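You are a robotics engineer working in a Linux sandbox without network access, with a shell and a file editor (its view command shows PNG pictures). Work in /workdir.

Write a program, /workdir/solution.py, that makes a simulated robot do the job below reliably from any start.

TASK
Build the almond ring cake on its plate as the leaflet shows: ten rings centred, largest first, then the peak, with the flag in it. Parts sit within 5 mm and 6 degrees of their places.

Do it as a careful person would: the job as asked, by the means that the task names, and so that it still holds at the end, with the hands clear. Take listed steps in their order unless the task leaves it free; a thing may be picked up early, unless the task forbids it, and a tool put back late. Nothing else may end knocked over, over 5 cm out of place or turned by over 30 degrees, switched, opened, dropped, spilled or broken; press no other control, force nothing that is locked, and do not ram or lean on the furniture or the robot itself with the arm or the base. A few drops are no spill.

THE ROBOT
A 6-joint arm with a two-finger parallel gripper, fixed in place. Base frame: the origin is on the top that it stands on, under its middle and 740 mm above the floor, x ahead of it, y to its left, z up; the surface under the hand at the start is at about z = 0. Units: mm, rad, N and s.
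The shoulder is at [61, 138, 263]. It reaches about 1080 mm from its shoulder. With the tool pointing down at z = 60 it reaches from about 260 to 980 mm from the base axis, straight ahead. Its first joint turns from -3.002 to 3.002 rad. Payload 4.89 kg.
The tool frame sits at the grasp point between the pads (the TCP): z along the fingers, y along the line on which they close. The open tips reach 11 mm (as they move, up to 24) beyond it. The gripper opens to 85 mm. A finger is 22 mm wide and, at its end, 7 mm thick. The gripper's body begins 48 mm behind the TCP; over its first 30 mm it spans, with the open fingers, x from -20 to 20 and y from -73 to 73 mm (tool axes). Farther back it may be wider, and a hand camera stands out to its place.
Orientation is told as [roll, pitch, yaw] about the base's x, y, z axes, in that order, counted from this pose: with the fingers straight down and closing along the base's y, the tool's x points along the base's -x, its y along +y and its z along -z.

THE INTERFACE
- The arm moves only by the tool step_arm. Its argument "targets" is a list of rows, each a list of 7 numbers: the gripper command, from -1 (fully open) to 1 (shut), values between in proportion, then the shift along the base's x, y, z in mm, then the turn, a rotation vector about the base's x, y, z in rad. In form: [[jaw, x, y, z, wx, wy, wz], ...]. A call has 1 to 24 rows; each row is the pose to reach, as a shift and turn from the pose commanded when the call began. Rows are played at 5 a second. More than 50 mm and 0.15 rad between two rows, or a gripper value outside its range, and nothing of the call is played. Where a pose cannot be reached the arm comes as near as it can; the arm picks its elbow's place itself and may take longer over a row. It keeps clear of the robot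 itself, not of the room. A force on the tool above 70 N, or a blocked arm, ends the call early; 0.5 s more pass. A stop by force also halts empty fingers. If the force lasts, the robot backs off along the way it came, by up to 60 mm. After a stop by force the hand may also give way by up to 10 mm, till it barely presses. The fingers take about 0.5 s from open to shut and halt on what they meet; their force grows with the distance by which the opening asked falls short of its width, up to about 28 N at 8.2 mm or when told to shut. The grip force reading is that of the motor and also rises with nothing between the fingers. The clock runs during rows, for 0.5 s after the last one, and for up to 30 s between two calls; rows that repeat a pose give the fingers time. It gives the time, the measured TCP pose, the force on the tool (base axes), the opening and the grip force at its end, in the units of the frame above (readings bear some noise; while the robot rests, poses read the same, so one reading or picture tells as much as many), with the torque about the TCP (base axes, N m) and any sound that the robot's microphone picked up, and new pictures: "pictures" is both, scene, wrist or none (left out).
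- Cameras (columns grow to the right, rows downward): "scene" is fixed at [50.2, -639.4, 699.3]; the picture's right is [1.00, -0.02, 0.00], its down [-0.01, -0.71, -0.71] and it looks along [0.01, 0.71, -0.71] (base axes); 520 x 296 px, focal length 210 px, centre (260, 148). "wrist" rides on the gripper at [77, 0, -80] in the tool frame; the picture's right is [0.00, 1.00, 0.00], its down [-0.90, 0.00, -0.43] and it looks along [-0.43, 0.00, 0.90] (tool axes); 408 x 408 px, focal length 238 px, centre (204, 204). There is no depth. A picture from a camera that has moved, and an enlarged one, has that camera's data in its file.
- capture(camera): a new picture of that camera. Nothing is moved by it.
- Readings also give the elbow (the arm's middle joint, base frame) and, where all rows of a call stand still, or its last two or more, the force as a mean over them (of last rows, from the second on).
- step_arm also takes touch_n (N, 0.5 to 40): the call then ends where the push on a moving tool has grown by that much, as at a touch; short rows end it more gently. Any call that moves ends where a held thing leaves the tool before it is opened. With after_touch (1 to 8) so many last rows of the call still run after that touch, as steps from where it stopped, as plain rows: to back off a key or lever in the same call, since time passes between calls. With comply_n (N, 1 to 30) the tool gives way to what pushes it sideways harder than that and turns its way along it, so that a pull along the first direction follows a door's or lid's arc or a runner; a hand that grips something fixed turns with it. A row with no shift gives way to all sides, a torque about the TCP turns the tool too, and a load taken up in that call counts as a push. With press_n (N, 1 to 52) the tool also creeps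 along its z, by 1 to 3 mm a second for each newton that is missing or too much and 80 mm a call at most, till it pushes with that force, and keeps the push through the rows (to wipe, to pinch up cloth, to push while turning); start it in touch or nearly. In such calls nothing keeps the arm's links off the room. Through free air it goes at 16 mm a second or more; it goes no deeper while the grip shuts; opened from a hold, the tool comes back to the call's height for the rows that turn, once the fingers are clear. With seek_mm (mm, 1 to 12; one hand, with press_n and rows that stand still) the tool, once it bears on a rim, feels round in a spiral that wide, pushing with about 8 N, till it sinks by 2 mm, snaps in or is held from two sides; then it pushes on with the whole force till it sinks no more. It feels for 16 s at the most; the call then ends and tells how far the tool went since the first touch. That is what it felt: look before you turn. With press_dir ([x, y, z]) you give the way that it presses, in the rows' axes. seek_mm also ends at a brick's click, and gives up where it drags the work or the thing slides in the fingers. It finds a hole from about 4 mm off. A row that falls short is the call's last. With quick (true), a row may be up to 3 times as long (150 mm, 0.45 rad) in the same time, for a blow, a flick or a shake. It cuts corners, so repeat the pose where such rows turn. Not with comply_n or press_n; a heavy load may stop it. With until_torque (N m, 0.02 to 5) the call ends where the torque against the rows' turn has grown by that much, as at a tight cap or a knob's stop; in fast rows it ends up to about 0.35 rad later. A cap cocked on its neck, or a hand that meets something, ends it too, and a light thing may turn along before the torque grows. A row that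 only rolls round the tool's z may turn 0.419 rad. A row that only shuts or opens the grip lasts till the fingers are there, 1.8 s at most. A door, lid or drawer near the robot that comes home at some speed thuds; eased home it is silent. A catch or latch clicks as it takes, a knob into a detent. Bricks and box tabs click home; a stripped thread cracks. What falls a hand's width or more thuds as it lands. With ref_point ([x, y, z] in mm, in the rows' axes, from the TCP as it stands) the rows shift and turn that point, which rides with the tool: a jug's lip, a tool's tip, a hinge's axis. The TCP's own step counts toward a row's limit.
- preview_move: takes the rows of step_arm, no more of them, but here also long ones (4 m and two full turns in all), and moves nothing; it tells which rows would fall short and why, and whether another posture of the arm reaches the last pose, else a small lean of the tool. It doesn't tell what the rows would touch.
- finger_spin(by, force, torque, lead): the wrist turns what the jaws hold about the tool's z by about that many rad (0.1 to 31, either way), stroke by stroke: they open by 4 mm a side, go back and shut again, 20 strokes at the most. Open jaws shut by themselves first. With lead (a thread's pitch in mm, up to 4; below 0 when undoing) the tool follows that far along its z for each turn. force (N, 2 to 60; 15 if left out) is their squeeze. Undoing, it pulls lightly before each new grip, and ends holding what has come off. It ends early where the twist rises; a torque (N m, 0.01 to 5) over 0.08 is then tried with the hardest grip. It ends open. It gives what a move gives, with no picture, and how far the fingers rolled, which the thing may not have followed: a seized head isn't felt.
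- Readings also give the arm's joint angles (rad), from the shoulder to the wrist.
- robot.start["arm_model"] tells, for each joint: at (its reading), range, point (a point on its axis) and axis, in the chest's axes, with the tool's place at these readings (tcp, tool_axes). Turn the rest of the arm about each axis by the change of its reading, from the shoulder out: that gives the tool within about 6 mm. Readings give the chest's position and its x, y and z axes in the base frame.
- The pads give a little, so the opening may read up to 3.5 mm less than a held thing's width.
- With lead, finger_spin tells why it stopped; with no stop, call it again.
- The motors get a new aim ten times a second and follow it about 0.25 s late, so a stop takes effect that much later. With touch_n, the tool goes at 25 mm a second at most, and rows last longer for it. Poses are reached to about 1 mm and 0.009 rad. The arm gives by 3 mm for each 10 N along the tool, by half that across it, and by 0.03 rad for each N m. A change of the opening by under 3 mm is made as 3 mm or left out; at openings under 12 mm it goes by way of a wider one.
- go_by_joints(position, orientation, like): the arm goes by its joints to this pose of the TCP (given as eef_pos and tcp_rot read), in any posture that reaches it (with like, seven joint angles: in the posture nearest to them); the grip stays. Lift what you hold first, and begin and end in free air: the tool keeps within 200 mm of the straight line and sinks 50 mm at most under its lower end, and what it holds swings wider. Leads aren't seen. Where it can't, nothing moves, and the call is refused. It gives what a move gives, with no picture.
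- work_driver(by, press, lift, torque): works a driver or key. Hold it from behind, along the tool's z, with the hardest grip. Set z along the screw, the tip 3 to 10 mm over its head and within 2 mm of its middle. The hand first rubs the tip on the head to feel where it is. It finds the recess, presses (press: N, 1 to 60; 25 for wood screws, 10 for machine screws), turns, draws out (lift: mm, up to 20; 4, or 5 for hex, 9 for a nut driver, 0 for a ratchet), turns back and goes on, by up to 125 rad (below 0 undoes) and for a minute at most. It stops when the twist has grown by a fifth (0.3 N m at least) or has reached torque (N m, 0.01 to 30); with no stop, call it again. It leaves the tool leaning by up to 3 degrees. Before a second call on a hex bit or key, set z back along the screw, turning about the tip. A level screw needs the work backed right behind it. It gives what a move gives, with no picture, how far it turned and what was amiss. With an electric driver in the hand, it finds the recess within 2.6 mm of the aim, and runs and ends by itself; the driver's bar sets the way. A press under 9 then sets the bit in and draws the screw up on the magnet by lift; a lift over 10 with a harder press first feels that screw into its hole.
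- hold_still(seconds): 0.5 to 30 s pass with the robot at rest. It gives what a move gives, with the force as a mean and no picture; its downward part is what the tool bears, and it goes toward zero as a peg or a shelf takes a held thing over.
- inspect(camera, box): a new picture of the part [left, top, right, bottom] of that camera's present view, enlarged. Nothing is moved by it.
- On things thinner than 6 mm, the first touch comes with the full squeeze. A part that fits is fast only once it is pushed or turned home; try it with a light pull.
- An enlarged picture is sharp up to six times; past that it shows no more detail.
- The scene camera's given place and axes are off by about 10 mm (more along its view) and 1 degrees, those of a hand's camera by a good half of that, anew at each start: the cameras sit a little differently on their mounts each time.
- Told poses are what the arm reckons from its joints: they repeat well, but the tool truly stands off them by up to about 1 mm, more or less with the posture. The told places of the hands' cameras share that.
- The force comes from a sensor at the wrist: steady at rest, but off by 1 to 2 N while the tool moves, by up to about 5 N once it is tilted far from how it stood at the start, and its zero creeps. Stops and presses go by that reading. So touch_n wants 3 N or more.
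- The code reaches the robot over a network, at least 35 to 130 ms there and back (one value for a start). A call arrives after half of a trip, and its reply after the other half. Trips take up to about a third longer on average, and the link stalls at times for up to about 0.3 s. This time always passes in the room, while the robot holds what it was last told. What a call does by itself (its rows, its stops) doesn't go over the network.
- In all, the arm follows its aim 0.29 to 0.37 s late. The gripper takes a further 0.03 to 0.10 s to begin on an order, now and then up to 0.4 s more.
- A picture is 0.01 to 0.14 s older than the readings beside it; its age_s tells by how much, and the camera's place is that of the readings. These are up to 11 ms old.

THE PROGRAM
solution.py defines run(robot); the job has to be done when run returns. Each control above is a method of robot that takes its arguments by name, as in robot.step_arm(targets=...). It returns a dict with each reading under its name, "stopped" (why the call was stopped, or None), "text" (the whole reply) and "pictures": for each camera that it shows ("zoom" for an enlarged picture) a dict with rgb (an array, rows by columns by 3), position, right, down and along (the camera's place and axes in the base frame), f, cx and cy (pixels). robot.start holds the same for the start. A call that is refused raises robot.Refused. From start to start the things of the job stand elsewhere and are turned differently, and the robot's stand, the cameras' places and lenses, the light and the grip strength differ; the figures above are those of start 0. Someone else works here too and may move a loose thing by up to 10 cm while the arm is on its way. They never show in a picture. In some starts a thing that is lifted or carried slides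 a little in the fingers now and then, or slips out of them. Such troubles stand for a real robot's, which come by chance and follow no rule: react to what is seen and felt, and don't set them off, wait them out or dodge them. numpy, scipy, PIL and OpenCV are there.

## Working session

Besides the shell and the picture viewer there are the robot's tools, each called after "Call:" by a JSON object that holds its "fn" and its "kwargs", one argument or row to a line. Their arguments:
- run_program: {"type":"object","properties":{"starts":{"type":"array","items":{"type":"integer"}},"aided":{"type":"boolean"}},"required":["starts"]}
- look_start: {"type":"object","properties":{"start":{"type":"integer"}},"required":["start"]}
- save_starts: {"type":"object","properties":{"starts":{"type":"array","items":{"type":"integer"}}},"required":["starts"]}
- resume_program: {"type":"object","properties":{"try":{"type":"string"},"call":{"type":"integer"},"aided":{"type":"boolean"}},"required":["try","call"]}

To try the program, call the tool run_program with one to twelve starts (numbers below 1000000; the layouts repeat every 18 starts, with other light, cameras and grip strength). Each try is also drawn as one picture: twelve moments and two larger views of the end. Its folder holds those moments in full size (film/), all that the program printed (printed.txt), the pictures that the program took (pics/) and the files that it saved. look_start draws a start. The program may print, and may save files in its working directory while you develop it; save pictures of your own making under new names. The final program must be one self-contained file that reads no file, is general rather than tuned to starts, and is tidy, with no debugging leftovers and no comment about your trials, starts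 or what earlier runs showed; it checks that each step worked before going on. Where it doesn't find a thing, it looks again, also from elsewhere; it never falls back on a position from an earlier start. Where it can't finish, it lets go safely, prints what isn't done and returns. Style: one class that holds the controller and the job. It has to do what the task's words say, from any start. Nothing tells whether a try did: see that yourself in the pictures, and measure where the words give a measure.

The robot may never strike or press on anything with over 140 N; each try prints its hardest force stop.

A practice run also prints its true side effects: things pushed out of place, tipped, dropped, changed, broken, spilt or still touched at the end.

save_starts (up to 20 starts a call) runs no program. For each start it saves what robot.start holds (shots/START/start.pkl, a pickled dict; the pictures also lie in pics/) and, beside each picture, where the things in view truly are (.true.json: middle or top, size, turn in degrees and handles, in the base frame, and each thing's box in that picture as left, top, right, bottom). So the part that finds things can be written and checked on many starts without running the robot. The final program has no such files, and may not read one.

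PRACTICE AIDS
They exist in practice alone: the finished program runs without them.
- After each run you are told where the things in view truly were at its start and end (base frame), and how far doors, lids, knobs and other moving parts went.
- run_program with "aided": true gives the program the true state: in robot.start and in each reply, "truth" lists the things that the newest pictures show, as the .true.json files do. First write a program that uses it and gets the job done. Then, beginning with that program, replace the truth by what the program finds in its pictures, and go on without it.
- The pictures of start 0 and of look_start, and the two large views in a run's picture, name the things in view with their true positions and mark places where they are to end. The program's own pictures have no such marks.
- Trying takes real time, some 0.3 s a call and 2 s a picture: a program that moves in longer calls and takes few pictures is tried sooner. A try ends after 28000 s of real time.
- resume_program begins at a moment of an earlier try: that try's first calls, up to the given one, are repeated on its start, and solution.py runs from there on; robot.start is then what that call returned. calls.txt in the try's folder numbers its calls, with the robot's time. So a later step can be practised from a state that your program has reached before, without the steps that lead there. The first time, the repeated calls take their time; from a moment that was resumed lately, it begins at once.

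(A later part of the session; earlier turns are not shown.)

```bash
cd /workdir; ls; ls runs | tail -30; wc -l src/*; cat src/a_head.py
```

```text
dev
pics
runs
shots
solution.py
src
src_v0
src_v1
src_v2
start0
005_start0
006_start0
007_start0
008_start0
009_start0
009_start1
009_start10
010_start0
011_start0
012_start0
013_start0
014_start10
015_start13
016_start13
017_start13
018_start1
019_start13
021_start13
022_start13
023_start0
023_start13
024_start0
025_start0
026_start0
027_start1
027_start10
027_start11
027_start12
027_start2
027_start3
  317 src/a_head.py
  219 src/b_arm.py
  360 src/c_eye.py
  503 src/d_job.py
 1399 total
"""Builds the almond ring cake: ten rings on the plate, largest first, then the peak and the flag.

All parts are found with the hand camera by fitting their outlines to the pictures. The camera's
mount is calibrated on the plate's blue line. Poses are 4 x 4 matrices; units are mm, rad and N.
"""
import itertools
from types import SimpleNamespace as Record

import cv2
import numpy as np
from scipy import ndimage
from scipy.spatial.transform import Rotation

UP = np.array([0.0, 0.0, 1.0])
TOOL_DOWN = np.diag([-1.0, 1.0, -1.0, 1.0])
FULLY_OPEN, FINGER_WIDTH = 85.0, 22.0
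CAMERA_AT = np.array([77.0, 0.0, -80.0])
CLEAR_SIGHT = np.array([-0.18, 0.0, 0.984])     # middle of the view that the fingers leave free
SIGHT_UPRIGHT = 0.18                            # the pitch at which that view goes straight down
SHOULDER_OUT, SHOULDER_RADIUS = 158.0, 60.0     # the ball that swings round with the first joint
BAKED, RED, BLUE = range(3)                     # colour channels

# Round parts have their origin in the middle of their underside; profiles are (radius, height).
BOARD_TOP = 8.0
PLATE_RADIUS, PLATE_TOP, PLATE_LINE = 95.0, 30.0, 87.4
RING_RADII = range(70, 20, -5)
RING_WALL, RING_HEIGHT = 17.0, 16.0
RING_PROFILE = np.array([(-17, 0), (-17.2, 8.5), (-15.2, 13.4), (-11, 16), (-6, 16), (-2.2, 13.5),
                         (0, 9), (-0.2, 0)])
PEAK_PROFILE = np.array([(18.9, 0), (19, 10), (17.4, 15.3), (14.8, 19.8), (9.2, 23.8), (4, 25)])
PEAK_RADIUS, PEAK_HEIGHT, PEAK_BORE = 19, 25.0, 2.6

# The flag has its origin in its bead, z up the pole and x along the cloth.
BEAD_RADIUS, BEAD_HALF, POLE_RADIUS, PIN_END, POLE_END = 6.5, 7.0, 2.0, -26.5, 40.0
CLOTH_X, CLOTH_Z = (2.0, 12.0, 16.3, 35.2), (14.5, 24.3, 28.6, 38.5)
CLOTH_MIDDLE = np.array([19.0, 0.0, 26.5])
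HOLDER_RADIUS, HOLDER_TOP = 10.0, 28.0

# The leaflet has its origin in the middle of its foot edge, x to the reader's right, y behind it.
LEAFLET_HALF, LEAFLET_LENGTH, LEAFLET_DEPTH = 210.0, 307.0, 197.0
LEAFLET_SLOPE = np.array([0.0, np.sin(np.pi / 6), np.cos(np.pi / 6)])
LEAFLET_DRAWINGS = {25: (-160, -80), 45: (0, 80, 160), 58: (-160, -80), 115: range(-160, 161, 80),
                    145: range(-160, 161, 80), 232: (-80, 0, 80, 160)}   # way up the sheet: xs
LEAFLET_GUTTER = 40.0                           # from a drawing's middle to blank paper

# Viewpoints: (heading, distance from the arm, yaw) over the work top; (distance, yaw, lean, side).
AHEAD = ((0.5, 480, 1.4), (0.45, 800, 0.0), (0.0, 800, 0.0), (0.15, 480, 2.5))
TO_THE_RIGHT = ((-0.4, 450, 1.4), (-0.55, 620, 0.0), (-1.1, 430, 0.0))
CALIBRATION = ((0, 230, 2.2, 0, 0), (0, 200, 1.1, -0.45, 0), (0, 380, 0.3, 0, 0), (0, 200, 0, 0.3, 0.45),
               (120, 280, 0, 0, 0), (-120, 280, 0, 0, 0), (0, 200, -0.8, -0.3, -0.3), (0, 230, -1.9, 0, 0))
ALL_SIDES = ((0, 0, 0.8), (0, 0.6, 0), (0, 0, -0.8), (0, -0.7, 0))

# How far a fit may go from its start: shifts, turns, and the squash between the pads.
ANYHOW = (30, 30, 10, 0.3, 0.3, 0.5, 0)
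FLAT = (30, 30, 20, 0.02, 0.02, 0.5, 0)
LEVEL = (30, 30, 2, 0.02, 0.02, 0.5, 0)
PINCHED_CAKE = (4, 0.6, 4, 0.02, 0.2, 0.03, 0.015)
PINCHED_FLAG = (4, 0.6, 4, 0.1, 0.2, 0.1, 0)
LIKELY, SURE, CERTAIN = 0.4, 0.6, 0.8           # shares of an outline that the pictures bear out
SAFE_HEIGHT, HOVER, LIFT = 460.0, 40.0, 32.0
APPROACH, LET_GO = 22.0, 3.0                    # heights over its seat: a part is checked, then let go
TOUCH = 4.0
GENTLE = (4.2, 6.8)                             # a grip that holds a baked part and leaves no dent
TILTS = (0.0, 0.2, -0.2, 0.4, -0.4, 0.55, -0.55, 0.7, -0.7)


def unit(v):
    return v / (np.linalg.norm(v, axis=-1, keepdims=True) + 1e-12)


def wrap(angle):
    return (angle + np.pi) % (2 * np.pi) - np.pi


def pose(position=(0, 0, 0), turn=(0, 0, 0)):
    """The pose at a position, turned by a rotation vector."""
    result = np.eye(4)
    result[:3, :3] = cv2.Rodrigues(np.array(turn, float))[0]
    result[:3, 3] = position
    return result


def spin(yaw=0.0, pitch=0.0, roll=0.0):
    return pose(turn=(0, 0, yaw)) @ pose(turn=(0, pitch, 0)) @ pose(turn=(roll, 0, 0))


def carry_over(frame, points):
    """Points of a frame, told in the frame's parent."""
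    return np.asarray(points, float) @ frame[:3, :3].T + frame[:3, 3]


def local(frame, points):
    return (np.asarray(points, float) - frame[:3, 3]) @ frame[:3, :3]


def tilt_of(frame):
    return np.arccos(np.clip(frame[2, 2], -1, 1))


def righted(frame):
    """The frame after the least turn about its origin that sets its z upright."""
    result = pose(turn=unit(np.cross(frame[:3, 2], UP)) * tilt_of(frame)) @ frame
    result[:3, 3] = frame[:3, 3]
    return result


def spokes(count):
    angles = np.linspace(0, 2 * np.pi, count, endpoint=False)
    return np.stack([np.cos(angles), np.sin(angles), np.zeros(count)], 1)


def grid(xs, ys, zs):
    return np.array(list(itertools.product(xs, ys, zs)), float)


def balls(centres, radius):
    return np.column_stack([centres, np.full(len(centres), radius)])


def tip_reach(opening):
    """How far the finger tips reach beyond the TCP; they swing forward as they close."""
    return np.sqrt(57.0 ** 2 - (opening / 2 - 6) ** 2) - 32.8


def make_part(kind, radius, seat=0.0):
    """A part with its height over the plate, its profile and the balls (x, y, z, radius) in it."""
    profile = None
    if kind == "ring":
        profile = RING_PROFILE + (radius, 0)
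        body = balls(spokes(int(radius * 0.7)) * (radius - 8.5) + 8 * UP, 8.5)
    elif kind == "peak":
        profile = PEAK_PROFILE
        body = np.vstack([balls(spokes(10) * 11 + 8 * UP, 8), balls([15 * UP], 10)])
    elif kind == "flag":
        body = np.vstack([balls(grid([0], [0], np.linspace(-24, 38, 16)), 2), balls([0 * UP], 6.5),
                          balls(grid(np.linspace(4, 33, 8), [0], np.linspace(15.5, 37.5, 6)), 1)])
    else:
        profile, body = np.array([(radius, -PLATE_TOP), (radius, 0)]), None
    name = f"{2 * radius} mm ring" if kind == "ring" else kind
    return Record(kind=kind, name=name, radius=radius, seat=seat, profile=profile, body=body,
                  pose=None)


def round_outline(part, eye):
    """The silhouette of a ring or the peak: points and outward normals, in the part's frame."""
    radial = spokes(96 if part.radius > 40 else 72)
    slope = np.arctan2(part.profile[:, 0] - (radial @ eye)[:, None], eye[2] - part.profile[:, 1])
    sides = [(slope.argmax(1), 1)] + [(slope.argmin(1), -1)] * (part.kind == "ring")
    points, normals = [], []
    for corner, sign in sides:
        angle = slope[np.arange(len(radial)), corner][:, None]
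        points.append(radial * part.profile[corner, :1] + UP * part.profile[corner, 1:])
        normals.append(sign * (radial * np.cos(angle) + UP * np.sin(angle)))
    points, normals = np.vstack(points), np.vstack(normals)
    sight = unit(points - eye)
    depths = np.linspace(-45, 45, 46)[:, None]
    probes = (points + 0.7 * normals)[:, None] + sight[:, None] * depths
    hidden = (round_distance(part, probes, exact=True) < 0).any(1)
    points, normals = points[~hidden], normals[~hidden]
    if part.kind == "peak" and unit(eye)[2] > 0.96:
        points = np.vstack([points, spokes(32) * PEAK_BORE + 23.5 * UP])
        normals = np.vstack([normals, -spokes(32)])
    return points, normals, np.full(len(points), BAKED)


def round_distance(part, points, exact=False):
    """Distance of points from a round part, below zero inside; without exact, corners are square."""
    radius, height = np.hypot(points[..., 0], points[..., 1]), points[..., 2]
    outer, inner = part.radius, part.radius - RING_WALL if part.kind == "ring" else -part.radius
    if exact and part.kind == "ring":
        outer = np.interp(height, part.profile[:3:-1, 1], part.profile[:3:-1, 0])
        inner = np.interp(height, part.profile[:4, 1], part.profile[:4, 0])
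    elif exact:
        outer = np.interp(height, part.profile[:, 1], part.profile[:, 0])
    across = np.maximum(radius - outer, inner - radius)
    along = np.maximum(height - part.profile[:, 1].max(), part.profile[:, 1].min() - height)
    outside = np.hypot(np.maximum(across, 0), np.maximum(along, 0))
    return outside + np.minimum(np.maximum(across, along), 0)


def edge_normals(points, tangents, outward, eye):
    normals = unit(np.cross(tangents, points - eye))
    return normals * np.sign((normals * outward).sum(-1, keepdims=True))


def plate_outline(eye):
    """The middle of the plate's broad blue line."""
    radial = spokes(180)
    points = radial * PLATE_LINE
    return points, edge_normals(points, np.cross(UP, radial), radial, eye), np.full(180, BLUE)


def flag_outline(eye):
    """The sides and ends of pin, bead and pole, and the borders of the cloth's red fields."""
    side = unit(np.cross(UP, eye))
    pieces = []
    for radius, low, high in ((POLE_RADIUS, PIN_END + 4, -BEAD_HALF - 2),
                              (BEAD_RADIUS, 1 - BEAD_HALF, BEAD_HALF - 1),
                              (POLE_RADIUS, BEAD_HALF + 2, POLE_END - 1)):
        for sign in (-1, 1):
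            points = np.outer(np.linspace(low, high, 10), UP) + sign * radius * side
            pieces.append((points, UP, sign * side, BAKED))
    pieces.append((PIN_END * UP + np.outer([-0.4, 0, 0.4], side), side, -UP, BAKED))
    across = np.array([1.0, 0.0, 0.0])
    for (x0, x1), (z0, z1) in itertools.product(np.reshape(CLOTH_X, (2, 2)), np.reshape(CLOTH_Z, (2, 2))):
        xs, zs = np.arange(x0 + 2, x1 - 1, 2.5), np.linspace(z0 + 1.5, z1 - 1.5, 4)
        pieces += [(grid(xs, [0], [z0]), across, -UP, RED), (grid(xs, [0], [z1]), across, UP, RED),
                   (grid([x1], [0], zs), UP, across, RED)]
        if x0 > POLE_RADIUS:
            pieces.append((grid([x0], [0], zs), UP, -across, RED))
    points = np.vstack([piece[0] for piece in pieces])
    normals = np.vstack([edge_normals(*piece[:3], eye) for piece in pieces])
    channels = np.concatenate([np.full(len(piece[0]), piece[3]) for piece in pieces])
    probes = points[:, None] + unit(points - eye)[:, None] * np.linspace(-30, 30, 41)[:, None]
    hidden = ((np.hypot(probes[..., 0], probes[..., 1]) < BEAD_RADIUS - 0.5)
              & (abs(probes[..., 2]) < BEAD_HALF + 0.5)).any(1)
    if abs(unit(eye - 26 * UP)[1]) < 0.2:
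        hidden |= channels == RED
    return points[~hidden], normals[~hidden], channels[~hidden]


def outline(part, eye):
    if part.kind == "plate":
        return plate_outline(eye)
    return flag_outline(eye) if part.kind == "flag" else round_outline(part, eye)


def camera_pose(picture):
    axes = np.stack([picture["right"], picture["down"], picture["along"]], 1)
    return pose(picture["position"], Rotation.from_matrix(axes).as_rotvec())


def white_balance(picture):
    """Gains that bring the brightest things in a picture to the same light grey at every start."""
    colours = picture["rgb"].reshape(-1, 3).astype(np.float32)
    colours = colours[colours.max(1) < 250]
    return 225 / colours[colours.min(1) >= np.percentile(colours.min(1), 97)].mean(0)


def sample(image, pixels):
    """An image's values at pixel places of any shape; zero outside it."""
    if not pixels.size:
        return np.zeros(pixels.shape[:-1] + image.shape[2:], np.float32)
    flat = np.clip(pixels.reshape(-1, pixels.shape[-2], 2), -9, 9999).astype(np.float32)
    values = cv2.remap(image, flat, None, cv2.INTER_LINEAR)
    return values.reshape(pixels.shape[:-1] + image.shape[2:])


def pinch(frame, tilt, width, depth):
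    """The tool pose that closes along the frame's y on its origin, the tips depth below that.

    The tool leans by tilt about the closing line; the origin stays well within the pads.
    """
    side, slope = (1 if tilt >= 0 else -1), np.tan(abs(tilt)) + 1e-9
    down, inward = np.array([-np.sin(tilt), 0, np.cos(tilt)]), side * np.array([np.cos(tilt), 0, np.sin(tilt)])
    corner = np.array([-side * FINGER_WIDTH / 2, 0, tip_reach(width)])
    span = (-depth * slope, min(depth / slope, FINGER_WIDTH / np.cos(tilt) - depth * slope))
    return frame @ spin(0, tilt) @ TOOL_DOWN @ pose(depth * down - corner - np.mean(span) * inward)


def hand_boxes(opening):
    """Point sets in the tool frame whose hulls cover the fingers and their links."""
    gap, tip = opening / 2, tip_reach(opening)
    finger = [grid((-12, 12), (gap - 0.8, gap + 8), (tip + 0.5, tip - 40)),
              np.vstack([grid((-10, 10), (gap, gap + 13), [tip - 8]),
                         grid((-15, 15), (gap - 2, gap + 18), (tip - 36, tip - 60))]),
              np.vstack([grid((-19, 19), (gap - 2, gap + 34), [tip - 45]),
                         grid((-19, 19), (min(gap - 2, 22), 73), [-60])])]
    return finger + [box * (1, -1, 1) for box in finger] + [grid((-23, 23), (-35, 35), (-48, -62))]


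def finger_balls(opening):
    gap, tip = opening / 2, tip_reach(opening)
    finger = np.vstack([balls(grid((-8, 0, 8), [gap + 3.5], tip - np.array([3.5, 10, 17])), 3.5),
                        balls(grid((-5, 5), [gap + 6], (tip - 25, tip - 35)), 6),
                        balls(grid([0], [gap + 13], [tip - 50]), 15)])
    return np.vstack([finger, finger * (1, -1, 1, 1)])


def hand_balls(opening):
    """Balls in the tool frame that cover fingers, gripper and camera."""
    return np.vstack([finger_balls(opening), balls(grid([0], (-50, -17, 17, 50), [-62]), 25),
                      balls(grid([0], [0], (-100, -130, -160, -195)), 43),
                      balls([CAMERA_AT + (4, 0, -9)], 27), balls([(50, 0, -105)], 18)])


def part_distance(part, points, exact=False):
    """Distance of points (base frame) from a part."""
    points = local(part.pose, points)
    if part.kind != "flag":
        return round_distance(part, points, exact)
    x, y, z = np.moveaxis(points, -1, 0)

    def beyond(value, low, high):
        return np.maximum(np.maximum(low - value, value - high), 0)

    radius = np.hypot(x, y)
    pole = np.hypot(radius, beyond(z, PIN_END + 2, POLE_END - 2)) - POLE_RADIUS
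    bead = np.hypot(np.maximum(radius - 4, 0), beyond(z, 2.5 - BEAD_HALF, BEAD_HALF - 2.5)) - 2.5
    cloth = np.sqrt(beyond(x, 0, CLOTH_X[-1]) ** 2 + y ** 2 + beyond(z, CLOTH_Z[0], CLOTH_Z[-1]) ** 2)
    return np.minimum(np.minimum(pole, bead), cloth - 0.5)


def leaflet_distance(leaflet, points):
    """Distance of points from the wedge that the leaflet and its stand fill."""
    points = local(leaflet, points)
    section = points[..., 1:]
    corners = np.array([(0, 0), LEAFLET_LENGTH * LEAFLET_SLOPE[1:], (LEAFLET_DEPTH, 0)])
    nearest, inside = np.inf, True
    for first, second in zip(corners[:-1], corners[1:]):
        side, offset = second - first, section - first
        share = np.clip(offset @ side / (side @ side), 0, 1)
        nearest = np.minimum(nearest, np.linalg.norm(offset - share[..., None] * side, axis=-1))
        inside = inside & (side[0] * offset[..., 1] < side[1] * offset[..., 0])
    return np.hypot(np.where(inside, 0, nearest), np.maximum(abs(points[..., 0]) - LEAFLET_HALF, 0))
```

```bash
cd /workdir; cat src/b_arm.py
```

```text
class CakeBuilder:
    """Drives the arm and the hand camera through the job. A step that fails raises RuntimeError."""

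    def __init__(self, robot):
        self.robot = robot
        self.reading = robot.start
        self.arm = self.measure_arm(robot.start)
        self.opening = FULLY_OPEN               # as asked
        self.mount = np.eye(4)                  # the camera's true pose in its told one
        self.hand_in_camera = np.linalg.inv(camera_pose(robot.start["pictures"]["wrist"])) @ self.hand
        self.gains = white_balance(robot.start["pictures"]["wrist"])
        self.leaflet = self.leaflet_home = None
        self.least_swing = min(robot.start["joint angles"][0] - 0.05, -0.35)    # till the leaflet is found
        self.plate = make_part("plate", PLATE_RADIUS)
        rings = [make_part("ring", radius, level * RING_HEIGHT) for level, radius in enumerate(RING_RADII)]
        self.peak = make_part("peak", PEAK_RADIUS, len(rings) * RING_HEIGHT)
        self.flag = make_part("flag", 45, self.peak.seat + PEAK_HEIGHT + BEAD_HALF)
        self.parts = rings + [self.peak, self.flag]
        self.level = 0                          # so many parts are in their places
        self.tries = 0                          # at the next part
        self.cake_in_doubt = False
        self.held = None
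        self.hold = None                        # the held part's pose in the tool frame
        self.snags = np.zeros((0, 4))           # balls on other things in the fingers' way
        self.first_places = []

    # ------------------------------------------------------------------ the arm and the room

    @staticmethod
    def measure_arm(start):
        model = start["arm_model"]
        point, axis = np.array(model["point"], float), np.array(model["axis"], float)

        def link(first, second):
            return np.linalg.norm(np.cross(point[second] - point[first], axis[1]))

        return Record(base=point[0] + start["chest position"], upper=link(1, 3), fore=link(3, 4),
                      upper_offset=(point[1] - point[0]) @ axis[1],
                      fore_offset=(point[3] - point[0]) @ axis[1],
                      offset=(point[5] - point[0]) @ axis[1],
                      wrist=abs((point[6] - point[5]) @ axis[5]),
                      hand=(np.array(model["tcp"]) - point[5]) @ axis[6],
                      limits=np.delete(np.array(model["range"], float), 2, axis=0))

    @property
    def hand(self):
        return pose(self.reading["eef_pos"]) @ spin(*self.reading["tcp_rot"][::-1]) @ TOOL_DOWN

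    def posture(self, hands):
        """For an array of tool poses: wrist angles, whether the arm gets there, balls on its links."""
        arm = self.arm
        centre = hands[:, :3, 3] - arm.hand * hands[:, :3, 2] - arm.base
        spread = np.maximum(np.hypot(centre[:, 0], centre[:, 1]), arm.offset + 1)
        swing = np.arctan2(centre[:, 1], centre[:, 0]) - np.arcsin(arm.offset / spread)
        ahead = np.stack([np.cos(swing), np.sin(swing), 0 * swing], 1)
        left = np.cross(UP, ahead)
        turn = np.stack([ahead, left, 0 * ahead + UP], 1) @ hands[:, :3, :3] @ TOOL_DOWN[:3, :3]
        pitch = np.arctan2(turn[:, 0, 2], turn[:, 2, 2])
        roll = np.arcsin(np.clip(-turn[:, 1, 2], -1, 1))
        twist = np.arctan2(turn[:, 1, 0], turn[:, 1, 1])
        out = np.sqrt(spread ** 2 - arm.offset ** 2) - arm.wrist * np.cos(pitch)
        high = centre[:, 2] + arm.wrist * np.sin(pitch)
        stretch = (out ** 2 + high ** 2 - arm.upper ** 2 - arm.fore ** 2) / (2 * arm.upper * arm.fore)
        bend = np.arccos(np.clip(stretch, -1, 1))
        lean = np.arctan2(out, high) - np.arctan2(arm.fore * np.sin(bend), arm.upper + arm.fore * np.cos(bend))
        joints = np.stack([swing, lean, bend, lean + bend - pitch, np.pi / 2 - roll, -twist], 1)
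        able = ((joints > arm.limits[:, 0] + 0.12) & (joints < arm.limits[:, 1] - 0.12)).all(1)
        able &= (bend > 0.25) & (abs(roll) < 1.15) & (swing > self.least_swing)
        able &= (out > 90) & (np.hypot(out, high) > 180) & ((lean > -0.25) | (swing < 0.3))   # its own body
        elbow = arm.upper * (ahead * np.sin(lean)[:, None] + UP * np.cos(lean)[:, None])
        wrist = ahead * out[:, None] + UP * high[:, None]
        links = [(left * arm.upper_offset, elbow + left * arm.upper_offset, 52, 16),
                 (elbow + left * 25, elbow + left * (arm.upper_offset + 10), 58, 5),
                 (elbow + left * arm.fore_offset, wrist + left * arm.fore_offset, 42, 16),
                 (wrist - left * 15, wrist + left * arm.offset, 43, 7),
                 (wrist + left * arm.offset + 0.1 * (wrist + left * arm.offset - centre), centre, 43, 5)]
        centres = np.concatenate([np.linspace(a, b, count, axis=1) for a, b, _, count in links], 1)
        radii = np.concatenate([np.full(count, radius) for _, _, radius, count in links])
        return Record(angles=np.stack([swing, pitch, roll, twist], 1), able=able,
                      centres=centres + arm.base, radii=radii)

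    def swing_limit(self, leaflet, margin):
        """How far the first joint may turn to the right before the shoulder nears a leaflet."""
        swings = np.linspace(0, -np.pi, 180)
        shoulders = self.arm.base + SHOULDER_OUT * np.stack([-np.sin(swings), np.cos(swings), 0 * swings], 1)
        return swings[leaflet_distance(leaflet, shoulders) < SHOULDER_RADIUS + margin].max(initial=-np.pi)

    def note_leaflet(self, leaflet):
        self.leaflet, self.least_swing = leaflet, self.swing_limit(leaflet, 3.0)

    def things(self, but=None):
        return [part for part in [self.plate] + self.parts
                if part.pose is not None and part is not self.held and part is not but]

    def distance_from_things(self, points, but=None):
        nearest = np.full(points.shape[:-1], np.inf)
        for part in self.things(but):
            nearest = np.minimum(nearest, part_distance(part, points))
        return nearest

    def clearance(self, hands, opening=None, at_work=False):
        """For tool poses: the room round arm, hand and load; minus infinity if out of reach.

        At work the fingers and the load are meant to be near things and count for the leaflet only.
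        """
        hands = np.asarray(hands)
        opening = self.opening if opening is None else opening
        shape, close = hand_balls(opening), len(finger_balls(opening))
        if self.held is not None:
            load = np.column_stack([carry_over(self.hold, self.held.body[:, :3]), self.held.body[:, 3]])
            shape, close = np.vstack([load, shape]), close + len(load)
        arm = self.posture(hands)
        centres = shape[:, :3] @ hands[:, :3, :3].transpose(0, 2, 1) + hands[:, None, :3, 3]
        centres, radii = np.concatenate([centres, arm.centres], 1), np.append(shape[:, 3], arm.radii)
        first = close if at_work else 0
        room = np.minimum(self.distance_from_things(centres[:, first:]), centres[:, first:, 2] - BOARD_TOP)
        room = (room - radii[first:]).min(1)
        if self.leaflet is not None:
            room = np.minimum(room, (leaflet_distance(self.leaflet, centres) - radii).min(1))
        return np.where(arm.able, room, -np.inf)

    # ------------------------------------------------------------------ moving

    def play(self, hands, touch=None, let_go=False):
        """Moves through tool poses, and opens at the last if asked; tells whether a touch ended it."""
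        steps = [(self.opening, hand) for hand in hands]
        steps += [(min(self.reading["opening"] + 12, FULLY_OPEN), steps[-1][1])] * 2 * let_go
        extra = {} if touch is None else {"touch_n": touch}
        for first in range(0, len(steps), 24):
            now, rows = self.hand, []
            for opening, hand in steps[first:first + 24]:
                turn = Rotation.from_matrix(hand[:3, :3] @ now[:3, :3].T).as_rotvec()
                rows.append([1 - 2 * opening / FULLY_OPEN, *(hand - now)[:3, 3], *turn])
            self.reading = self.robot.step_arm(targets=np.array(rows).tolist(), **extra)
            if opening != self.opening and not self.reading["stopped"]:
                self.held.pose, self.held, self.opening = hand @ self.hold, None, opening
            if self.held is not None and not self.holding():
                self.lose()
            if self.reading["stopped"] and touch is None:
                raise RuntimeError(f"a move ended early ({self.reading['stopped']})")
            if self.reading["stopped"]:
                return True
            if np.linalg.norm((self.hand - hand)[:3, 3]) > 8:
                raise RuntimeError("the arm fell short of its goal")
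        return False

    def line(self, start, goal, step):
        """Tool poses along a straight line, with the wrist's joints turning evenly."""
        first, last = self.posture(np.array([start, goal])).angles
        shift = goal[:3, 3] - start[:3, 3]
        count = int(np.ceil(max(np.linalg.norm(shift) / step, abs(last - first).sum() / 0.125, 1)))
        shares = np.arange(1, count + 1) / count
        hands = []
        for share in shares:
            swing, pitch, roll, twist = first + share * (last - first)
            hands.append(pose(start[:3, 3] + share * shift) @ spin(swing, pitch, roll) @ spin(twist) @ TOOL_DOWN)
        return hands

    def move(self, goal, step=20.0, touch=None):
        return self.play(self.line(self.hand, goal, step) + [goal], touch)

    def rise(self, by, step=10.0):
        """Goes straight up, by as much of the way as the arm's reach allows."""
        heights = np.linspace(0, by, int(np.ceil(by / step)) + 1)[1:]
        hands = np.array([pose(height * UP) @ self.hand for height in heights])
        hands = list(hands[np.logical_and.accumulate(self.posture(hands).able | (heights <= 30))])
        self.play(hands + hands[-1:])

    def route(self, start, goal):
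        """A clear way: up, across and down. A load is carried low, a free hand goes the short way."""
        ends = self.clearance([start, goal])
        low, end = start[2, 3], goal[2, 3]
        lifts = np.array([0, 20, 45, 80, 125, 180, 250, 330])
        loaded = self.held is not None
        step, margin = (28, 10) if loaded else (42, 20)

        def cost(heights):
            first, second = heights
            if loaded:
                return first + second + 2 * abs(first - second)
            across = np.linalg.norm(goal[:2, 3] - start[:2, 3])
            return first - low + abs(second - end) + np.hypot(across, first - second)

        seconds = np.unique(np.append(low + lifts, end + lifts))
        for first, second in sorted(itertools.product(low + lifts, seconds), key=cost):
            corners = [start, pose((first - low) * UP) @ start, pose((second - end) * UP) @ goal, goal]
            way = []
            for a, b in zip(corners[:-1], corners[1:]):
                if not np.allclose(a, b):
                    way += self.line(a, b, 12)
            room = self.clearance(way + [goal])
            if room[np.isfinite(room).argmax():].min() > min(margin, ends[np.isfinite(ends)].min(initial=99) - 2):
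                return [hand for a, b in zip(corners[:-1], corners[1:]) if not np.allclose(a, b)
                        for hand in self.line(a, b, step) + [b]] + [goal]
        return None

    def travel(self, goal):
        way = self.route(self.hand, goal)
        if way is None:
            raise RuntimeError("there is no clear way for the arm")
        self.play(way)

    def set_opening(self, opening, rows=2):
        self.opening = float(np.clip(opening, 0, FULLY_OPEN))
        row = [1 - 2 * self.opening / FULLY_OPEN] + [0.0] * 6
        self.reading = self.robot.step_arm(targets=[row] * rows)

    def holding(self):
        return self.reading["gripper_force"] > 1.0 and self.reading["opening"] > self.opening + 0.3

    def lose(self):
        """Notes that the held part is gone, about under where it was."""
        part, self.held = self.held, None
        position = (self.hand @ self.hold)[:3, 3]
        over_cake = self.on_plate(pose(position), self.parts[self.level].radius - PLATE_RADIUS)
        part.pose = pose((*position[:2], self.cake_top() if over_cake else BOARD_TOP))
        self.cake_in_doubt |= self.on_plate(part.pose, part.radius + 30)
        raise RuntimeError(f"the {part.name} slipped out of the fingers")
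```

```bash
cd /workdir; cat src/c_eye.py
```

```text
    # ------------------------------------------------------------------ pictures

    def snap(self):
        return self.make_view(self.robot.capture(camera="wrist")["pictures"]["wrist"])

    def make_view(self, picture):
        told = camera_pose(picture)
        red, green, blue = np.moveaxis(picture["rgb"] * self.gains, 2, 0)
        colours = np.dstack([np.minimum(red - blue, 2.5 * (green - blue)),
                             red - 2 * green + blue, blue - red])
        return Record(told=told, focal=picture["f"], colours=colours, red=red,
                      centre=np.array([picture["cx"], picture["cy"]]) - 0.5,
                      hand=told @ self.hand_in_camera, opening=self.reading["opening"])

    def camera(self, view):
        return view.told @ self.mount

    def project(self, view, points):
        seen = local(self.camera(view), points)
        return seen[..., :2] / np.maximum(seen[..., 2:], 1.0) * view.focal + view.centre

    def unproject(self, view, pixel, height):
        camera = self.camera(view)
        ray = camera[:3, :3] @ np.append((np.asarray(pixel) - view.centre) / view.focal, 1)
        return camera[:3, 3] + ray * (height - camera[2, 3]) / min(ray[2], -0.05)

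    def mask(self, view, hulls):
        """A picture that is zero within the hulls of point sets, and one elsewhere."""
        free = np.ones(view.red.shape, np.float32)
        for points in hulls:
            pixels = np.clip(self.project(view, points), -9999, 9999).astype(np.int32)
            cv2.fillConvexPoly(free, cv2.convexHull(pixels), 0)
        return free

    def free_of_hand(self, view):
        return self.mask(view, [carry_over(view.hand, box) for box in hand_boxes(view.opening)])

    def table_colours(self, view):
        """The view's colours without the hand and the leaflet's drawings."""
        free = self.free_of_hand(view)
        if self.leaflet is not None:
            sheet = grid((-LEAFLET_HALF, LEAFLET_HALF), [0], [0])
            sheet = carry_over(self.leaflet, np.vstack([sheet, sheet + LEAFLET_LENGTH * LEAFLET_SLOPE]))
            if local(self.camera(view), sheet)[:, 2].min() > 10:
                free *= self.mask(view, [sheet])
        return view.colours * free[..., None]

    def plan_view(self, view, image, corner, size, cell, height):
        """The image as it would lie on a level plane, in cells counted from a corner."""
        xs, ys = np.meshgrid(np.arange(size) * cell + corner[0], np.arange(size) * cell + corner[1])
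        return sample(image, self.project(view, np.dstack([xs, ys, np.full(xs.shape, height)])))

    def viewpoint(self, target, distance, yaw, lean, side):
        """A clear tool pose that has the target in plain sight, turned as nearly as can be as asked."""
        heading = np.arctan2(*(target - self.arm.base)[1::-1])
        choices = sorted(itertools.product((0, 0.4, -0.4, 0.9, -0.9, 1.5, -1.5), (0, 0.15, 0.3, 0.45, 0.6),
                                           (0, 50, 120)), key=lambda c: abs(c[0]) + 3 * c[1] + c[2] / 40)
        hands = []
        for turn, outward, farther in choices:
            hand = spin(heading, -outward) @ spin(yaw + turn, lean + SIGHT_UPRIGHT, side) @ TOOL_DOWN
            hand[:3, 3] = target - hand[:3, :3] @ (CAMERA_AT + (distance + farther) * CLEAR_SIGHT)
            hands.append(hand)
        return next((hand for hand, room in zip(hands, self.clearance(hands)) if room > 22), None)

    def look(self, *sights):
        """Pictures for (target, distance, yaw, lean, side), as far as the arm gets to take them."""
        views = []
        for sight in sights:
            hand = self.viewpoint(*sight)
            way = None if hand is None else self.route(self.hand, hand)
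            if way is not None:
                self.play(way)
                views.append(self.snap())
        return views

    # ------------------------------------------------------------------ fitting outlines

    def stands_out(self, part, eye, points, channels):
        """Which lines of sight pass by the other baked parts, against which no outline would show."""
        free = np.ones(len(points), bool)
        sight = unit(points - eye)
        for other in self.things(but=part) + [self.held] * (self.held not in (None, part)):
            middle = other.pose[:3, 3] + RING_HEIGHT / 2 * UP - eye
            depths = sight @ middle
            near = free & (channels != RED) & (middle @ middle - depths ** 2 < (other.radius + 8) ** 2)
            if other.kind in ("ring", "peak") and near.any():
                depths = depths[near, None] + np.arange(-other.radius - 8, other.radius + 8, 3.0)
                probes = eye + sight[near, None] * depths[..., None]
                free[near] = (part_distance(other, probes, exact=True) > 0).all(1)
        return free

    def edges(self, view, part, frame, reach):
        """Seeks the part's outline in a view, up to reach on either side of where frame puts it."""
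        eye = self.camera(view)[:3, 3]
        model, normals, channels = outline(part, local(frame, eye))
        points, normals = carry_over(frame, model), normals @ frame[:3, :3].T
        pixel = max(local(self.camera(view), frame[:3, 3])[2], 40) / view.focal
        half = int(np.ceil(max(reach / pixel, 1.5) * 2))
        offsets = np.arange(-half - 6, half + 7) * pixel / 2
        pixels = self.project(view, points[:, None] + normals[:, None] * offsets[:, None])
        free = sample(self.free_of_hand(view), pixels) > 0.99
        rows = np.arange(len(points))
        values = sample(view.colours, pixels)[rows, :, channels]
        if part.kind in ("ring", "peak"):
            values = ndimage.grey_closing(values, (1, int(3.0 / pixel) | 1))      # fills in the icing
        if part is self.plate:
            width = max(2.0, 2.4 / pixel)
            drop = -ndimage.gaussian_filter1d(values, width, axis=1, order=2) * width ** 2
            plain = drop > 3.5
        else:
            drop = -ndimage.gaussian_filter1d(values, 1.5, axis=1, order=1) * 5
            plain = (drop > 14) & (np.roll(ndimage.maximum_filter1d(values, 5, axis=1), 3, axis=1) > 40)
        usable = ndimage.minimum_filter1d(free, 9, axis=1)
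        seen = usable[:, half + 6].copy()
        seen[seen] = self.stands_out(part, eye, (points + 2.5 * pixel * normals)[seen], channels[seen])
        crest = (drop >= np.roll(drop, 1, axis=1)) & (drop >= np.roll(drop, -1, axis=1))
        strength = np.where(usable & crest & plain, drop, 0)
        strength *= 1 - 0.5 * (offsets / offsets[-7]) ** 2
        best = strength[:, 6:-6].argmax(1) + 6
        before, at, after = (drop[rows, best + shift] for shift in (-1, 0, 1))
        fine = np.clip((before - after) / (2 * np.minimum(before - 2 * at + after, -1e-6)), -0.5, 0.5)
        found = seen & (strength[rows, best] > 0)
        places = points + normals * (offsets[best] + fine * pixel / 2)[:, None]
        return Record(model=model[found], normals=normals[found], places=places[found], pixel=pixel,
                      seen=seen.sum(), total=len(points), view=view)

    @staticmethod
    def misses(edges, frame):
        return ((edges.places - carry_over(frame, edges.model)) * edges.normals).sum(1)

    def agreement(self, part, view, frame):
        """How many outline points a view could show, and how many of them it does show."""
        edges = self.edges(view, part, frame, 2.0)
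        close = abs(self.misses(edges, frame)) < 0.45 + 0.6 * edges.pixel
        return edges.seen, close.sum()

    def fit(self, part, views, start, reach, doubt):
        """The pose near start that fits the views best, and how much of its outline they bear out.

        A held part moves about the pinch, in the tool's axes, and looks squashed between the pads.
        """
        pivot, prior, firmness = pose(start[:3, 3]), np.zeros(7), np.maximum(doubt, 1e-5) ** -2.0
        if part is self.held:
            pivot = views[0].hand @ pose((tip_reach(views[0].opening) - 5) * UP)
            prior[6] = 2 * doubt[6]
        elif part is not self.flag:
            pivot, firmness[5] = start, 1e10        # a turn about a round part's axis does not show
        state = prior.copy()

        def placed(squash):
            return pivot @ np.diag([1, 1 - squash, 1, 1]) @ pose(state[:3], state[3:6]) @ np.linalg.inv(pivot) @ start

        for span in (reach, reach * 0.6, max(reach * 0.3, 2.0), 2.0):
            found = [self.edges(view, part, placed(state[6]), span) for view in views]
            for _ in range(3):
                frame = placed(state[6])
                matrix, vector = np.diag(firmness), (prior - state) * firmness
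                for edges in found:
                    misses, normals = self.misses(edges, frame), edges.normals @ pivot[:3, :3]
                    arms = local(pivot, carry_over(frame, edges.model)) - state[:3]
                    slopes = np.column_stack([normals, np.cross(arms, normals), -(arms * normals)[:, 1]])
                    scale = 0.2 * span + 0.3 * edges.pixel
                    weights = 0.1 / scale ** 2 / (1 + (misses / scale) ** 2)
                    matrix += slopes.T @ (slopes * weights[:, None])
                    vector += slopes.T @ (misses * weights)
                state += np.linalg.solve(matrix, vector)
        seen, met = np.sum([self.agreement(part, view, placed(state[6])) for view in views], axis=0)
        return Record(pose=placed(0.0), seen=seen, share=met / max(seen, 40))

    def settle(self, part, views, start, reach):
        """Fits a part at rest. A round one is taken to lie level unless a tilt fits clearly better."""
        if len(views) < 2:
            return self.fit(part, views, start, reach, LEVEL)
        if part is self.flag:
            return self.fit(part, views, start, reach, ANYHOW)
        flat = self.fit(part, views, righted(start), reach, FLAT)
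        if flat.share > CERTAIN or part is self.plate:
            return flat
        tilted = self.fit(part, views, start, reach, ANYHOW)
        return tilted if tilted.share > flat.share + 0.1 else flat

    def has_slid(self, before, after):
        """Whether the held part's markings have left the pixels that they had in an earlier view."""
        part, cover = self.held, np.zeros(before.red.shape, np.float32)
        centres = carry_over(before.hand @ self.hold, part.body[:, :3])
        radii = (part.body[:, 3] + 1) * before.focal / local(self.camera(before), centres)[:, 2].clip(30)
        for pixel, radius in zip(self.project(before, centres).astype(int).tolist(), radii):
            cv2.circle(cover, pixel, int(radius), 1, -1)
        marks = []
        for view in (before, after):
            tint = view.colours[..., RED if part is self.flag else BAKED].clip(0) / (view.red + 20)
            marks.append(cv2.morphologyEx(cv2.GaussianBlur(tint, (0, 0), 0.7), cv2.MORPH_BLACKHAT,
                                          np.ones((15, 15) if part is self.flag else (7, 7), np.uint8)))
        marked = (marks[0] > 0.2) & (cover * self.free_of_hand(before) > 0)
        self.kept = np.minimum(marks[1][marked] / marks[0][marked], 1).sum() / max(marked.sum(), 1), marked.sum()
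        return np.minimum(marks[1][marked] / marks[0][marked], 1).sum() < 0.58 * marked.sum()

    # ------------------------------------------------------------------ finding things

    def round_guesses(self, part, view, height):
        """Places on a level where the view shows something like this round part."""
        cell, eye = 2.0, self.camera(view)[:3, 3]
        size = int(2.3 * (eye[2] - height) / cell)
        corner = self.unproject(view, view.centre * (1, 0.7), height)[:2] - size * cell / 2
        plate = part.kind == "plate"
        image = self.table_colours(view)[..., BLUE if plate else BAKED]
        plan = self.plan_view(view, image, corner, size, cell, height + (0 if plate else 9))
        inner, outer = -20 if part is self.peak else part.radius - RING_WALL, part.radius
        if plate:
            plan = 5 * np.clip(cv2.morphologyEx(plan, cv2.MORPH_TOPHAT, np.ones((5, 5), np.uint8)), 0, 30)
            inner, outer = PLATE_LINE - 3, PLATE_LINE + 3
        steps = np.arange(-(outer // cell) - 6, outer // cell + 7) * cell
        radius = np.hypot(*np.meshgrid(steps, steps))
        on = (radius >= inner) & (radius <= outer)
        off = (radius >= inner - 9) & (radius <= outer + 9) & ((radius < inner - 2) | (radius > outer + 2))
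        response = cv2.filter2D(plan, -1, on / on.sum() - off / off.sum())
        guesses = []
        for _ in range(3):
            row, column = np.unravel_index(response.argmax(), response.shape)
            if response[row, column] < 18:
                break
            guesses.append(pose((corner[0] + column * cell, corner[1] + row * cell, height)))
            cv2.circle(response, (int(column), int(row)), 8, 0, -1)
        return guesses

    def flag_guesses(self, view, views, heights):
        """Poses, lying or standing, that put the flag's cloth on a red patch of one of the views."""
        red = cv2.GaussianBlur(self.table_colours(view)[..., RED], (0, 0), 1.0)
        patches = cv2.morphologyEx((red > 55).astype(np.uint8), cv2.MORPH_CLOSE, np.ones((9, 9), np.uint8))
        _, _, stats, middles = cv2.connectedComponentsWithStats(patches)
        largest = np.argsort(-stats[1:, cv2.CC_STAT_AREA])[:3] + 1
        attitudes = [(0, 0)] + list(itertools.product((-np.pi / 2, np.pi / 2), (-0.4, 0, 0.4)))
        turns = np.array([spin(yaw, 0, tip) @ spin(roll)
                          for yaw in np.radians(range(0, 360, 8)) for tip, roll in attitudes])
        marks = ((RED, 1, grid((7, 21, 29), [0], (19, 34))),
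                 (RED, -1, np.vstack([grid([14], [0], (19, 26.5, 34)), grid((7, 25), [0], (10, 26.5, 43))])),
                 (BAKED, 1, grid([0], [0], (-20, -13, -3, 3))),
                 (BAKED, -0.5, grid((-8, 8), [0], (-20, -14))))
        images = [cv2.GaussianBlur(each.colours, (0, 0), 1.0) for each in views]
        scored = []
        for middle, height in itertools.product(middles[largest], heights):
            frames = turns.copy()
            frames[:, :3, 3] = self.unproject(view, middle, height) - turns[:, :3, :3] @ CLOTH_MIDDLE
            score = np.where(frames[:, 2, 3] > 0, 0.0, -np.inf)
            for (channel, sign, points), (each, image) in itertools.product(marks, zip(views, images)):
                places = points @ frames[:, :3, :3].transpose(0, 2, 1) + frames[:, None, :3, 3]
                score += sign * np.clip(sample(image, self.project(each, places))[..., channel], 0, 150).mean(1)
            scored += [(score[index], frames[index]) for index in np.argsort(-score)[:2]]
        return [frame for _, frame in sorted(scored, key=lambda pair: -pair[0])[:3]]

    def showing(self, views, frame):
        """Those of the views whose picture takes in a place."""
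        return [view for view in views
                if (abs(self.project(view, frame[:3, 3]) - view.centre) < view.centre).all()]

    def spot(self, part, views, levels=(BOARD_TOP,)):
        """Fits for a part that lies on one of the levels or near its last place, the best first."""
        guesses = [] if part.pose is None else [part.pose]
        for view in views:
            if part.kind == "flag":
                heights = [level + up for level in levels for up in (-4, 4, 14)]
                heights.append(HOLDER_TOP + BEAD_HALF + CLOTH_MIDDLE[2])
                heights += [carry_over(frame, CLOTH_MIDDLE)[2] for frame in guesses[:1]]
                guesses += self.flag_guesses(view, views, heights)
                continue
            for guess in (guess for level in levels for guess in self.round_guesses(part, view, level)):
                if all(np.linalg.norm(guess[:3, 3] - other[:3, 3]) > 5 for other in guesses):
                    guesses.append(guess)
        fits = []
        for guess in guesses:
            showing = self.showing(views, guess)
            if showing:
                fits.append(self.settle(part, showing, guess, 4.0 if part is self.flag else 8.0))
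        return sorted((fit for fit in fits if self.possible(part, fit.pose)), key=lambda fit: -fit.share)

    def possible(self, part, frame):
        """Whether a part could be there without sinking into the table, the plate or the cake."""
        if part is self.plate:
            return True
        body = carry_over(frame, part.body[:, :3])
        gaps = [part_distance(other, body, exact=True) for other in [self.plate] + self.parts[:self.level]
                if other is not part]
        return (np.min(gaps + [body[:, 2]], axis=0) - part.body[:, 3]).min() > -6

    def find_leaflet(self, views):
        """Finds the leaflet by its rows of brown drawings between blank gutters."""
        cell, size, pad = 7.0, 290, 45
        corner = np.array([-450.0, -1015.0])
        images = [cv2.GaussianBlur(np.clip(view.colours[..., BAKED], 0, 70), (0, 0), 1.5) for view in views]
        plans = {way: [self.plan_view(view, image, corner, size, cell, way * LEAFLET_SLOPE[2])
                       for view, image in zip(views, images)] for way in LEAFLET_DRAWINGS}
        masks = {way: [self.plan_view(view, self.free_of_hand(view), corner, size, cell, way * LEAFLET_SLOPE[2])
                       for view in views] for way in LEAFLET_DRAWINGS}

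        def shifted(plan, shift):
            column, row = np.round(shift[:2] / cell).astype(int) + pad
            return plan[..., row:row + size - 2 * pad, column:column + size - 2 * pad]

        inks = {way: np.array(plans[way]) * masks[way] for way in plans}
        blanks = {way: np.where(np.array(masks[way]) > 0.99, plans[way], 70).astype(np.float32) for way in plans}
        best, leaflet = 0.0, None
        for yaw in np.radians(np.arange(0, 360, 2.5)):
            turn, score = spin(yaw)[:3, :3], 0.0
            gutter = turn[:, 0] * LEAFLET_GUTTER
            for way, xs in LEAFLET_DRAWINGS.items():
                for x in xs:
                    place = turn @ (way * LEAFLET_SLOPE + (x, 0, 0))
                    blank = np.maximum(shifted(blanks[way], place - gutter), shifted(blanks[way], place + gutter))
                    score = score + np.maximum((shifted(inks[way], place) - blank).max(0), 0)
            if score.max() > best:
                row, column = np.unravel_index(score.argmax(), score.shape)
                best, leaflet = score.max(), pose((*(corner + (np.array([column, row]) + pad) * cell), 0)) @ spin(yaw)
        return leaflet if best > 15 * sum(len(xs) for xs in LEAFLET_DRAWINGS.values()) else None

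    def find_holder(self, views):
        """Notes the flag's wooden holder, known by its black hole, if it stands near the flag."""
        cell, size = 0.5, 320
        corner = self.flag.pose[:2, 3] - size * cell / 2
        darkness = np.inf
        for view in views:
            plan, free = (self.plan_view(view, image, corner, size, cell, HOLDER_TOP)
                          for image in (view.red, self.free_of_hand(view)))
            around = cv2.morphologyEx(plan, cv2.MORPH_CLOSE, cv2.getStructuringElement(cv2.MORPH_ELLIPSE, (17, 17)))
            darkness = np.minimum(darkness, cv2.GaussianBlur(free * (around - plan) / (around + 10), (0, 0), 2))
        xs, ys = np.meshgrid(np.arange(size) * cell + corner[0], np.arange(size) * cell + corner[1])
        places = np.dstack([xs, ys, np.full(xs.shape, HOLDER_TOP - 10)])
        for part in self.things():
            darkness[part_distance(part, places) < HOLDER_RADIUS - 1] = 0
        row, column = np.unravel_index(darkness.argmax(), darkness.shape)
        if darkness[row, column] > 0.3:
            holder = places[row, column] + np.outer((-4, 3), UP)
            self.snags = np.vstack([self.snags, balls(holder, HOLDER_RADIUS + 0.5)])

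    def calibrate(self, views):
        """Finds the camera's mount, and the plate, from views of the plate; tells how well they agree."""
        self.mount = np.eye(4)
        starts = [self.spot(self.plate, [view], [PLATE_TOP]) for view in views]
        if not all(starts):
            return 0.0
        starts = [fits[0].pose for fits in starts]
        doubt = np.array([100, 100, 1.5, 6, 6, 6, 0.015, 0.015, 0.015])
        state = np.zeros(9)
        origin = np.append(starts[0][:2, 3], PLATE_TOP)
        for scale in (3.0, 0.5, 0.3):
            matrix, vector = np.diag(doubt ** -2), -state / doubt ** 2
            frame = pose(origin + state[:3])
            for view, start in zip(views, starts):
                edges = self.edges(view, self.plate, start if scale > 1 else frame, 2.5)
                camera, misses = self.camera(view), self.misses(edges, frame)
                normals = edges.normals @ camera[:3, :3]
                slopes = np.hstack([edges.normals, -normals, -np.cross(local(camera, edges.places), normals)])
                weights = 0.3 / (1 + (misses / scale) ** 2) / min(scale, 0.5) ** 2
                matrix += slopes.T @ (slopes * weights[:, None])
                vector += slopes.T @ (misses * weights)
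            state += np.linalg.solve(matrix, vector)
            self.mount = pose(state[3:6], state[6:])
        self.plate.pose = pose(origin + state[:3])
        counts = np.array([self.agreement(self.plate, view, self.plate.pose) for view in views])
        return (counts[:, 1] / np.maximum(counts[:, 0], 50)).min()
```

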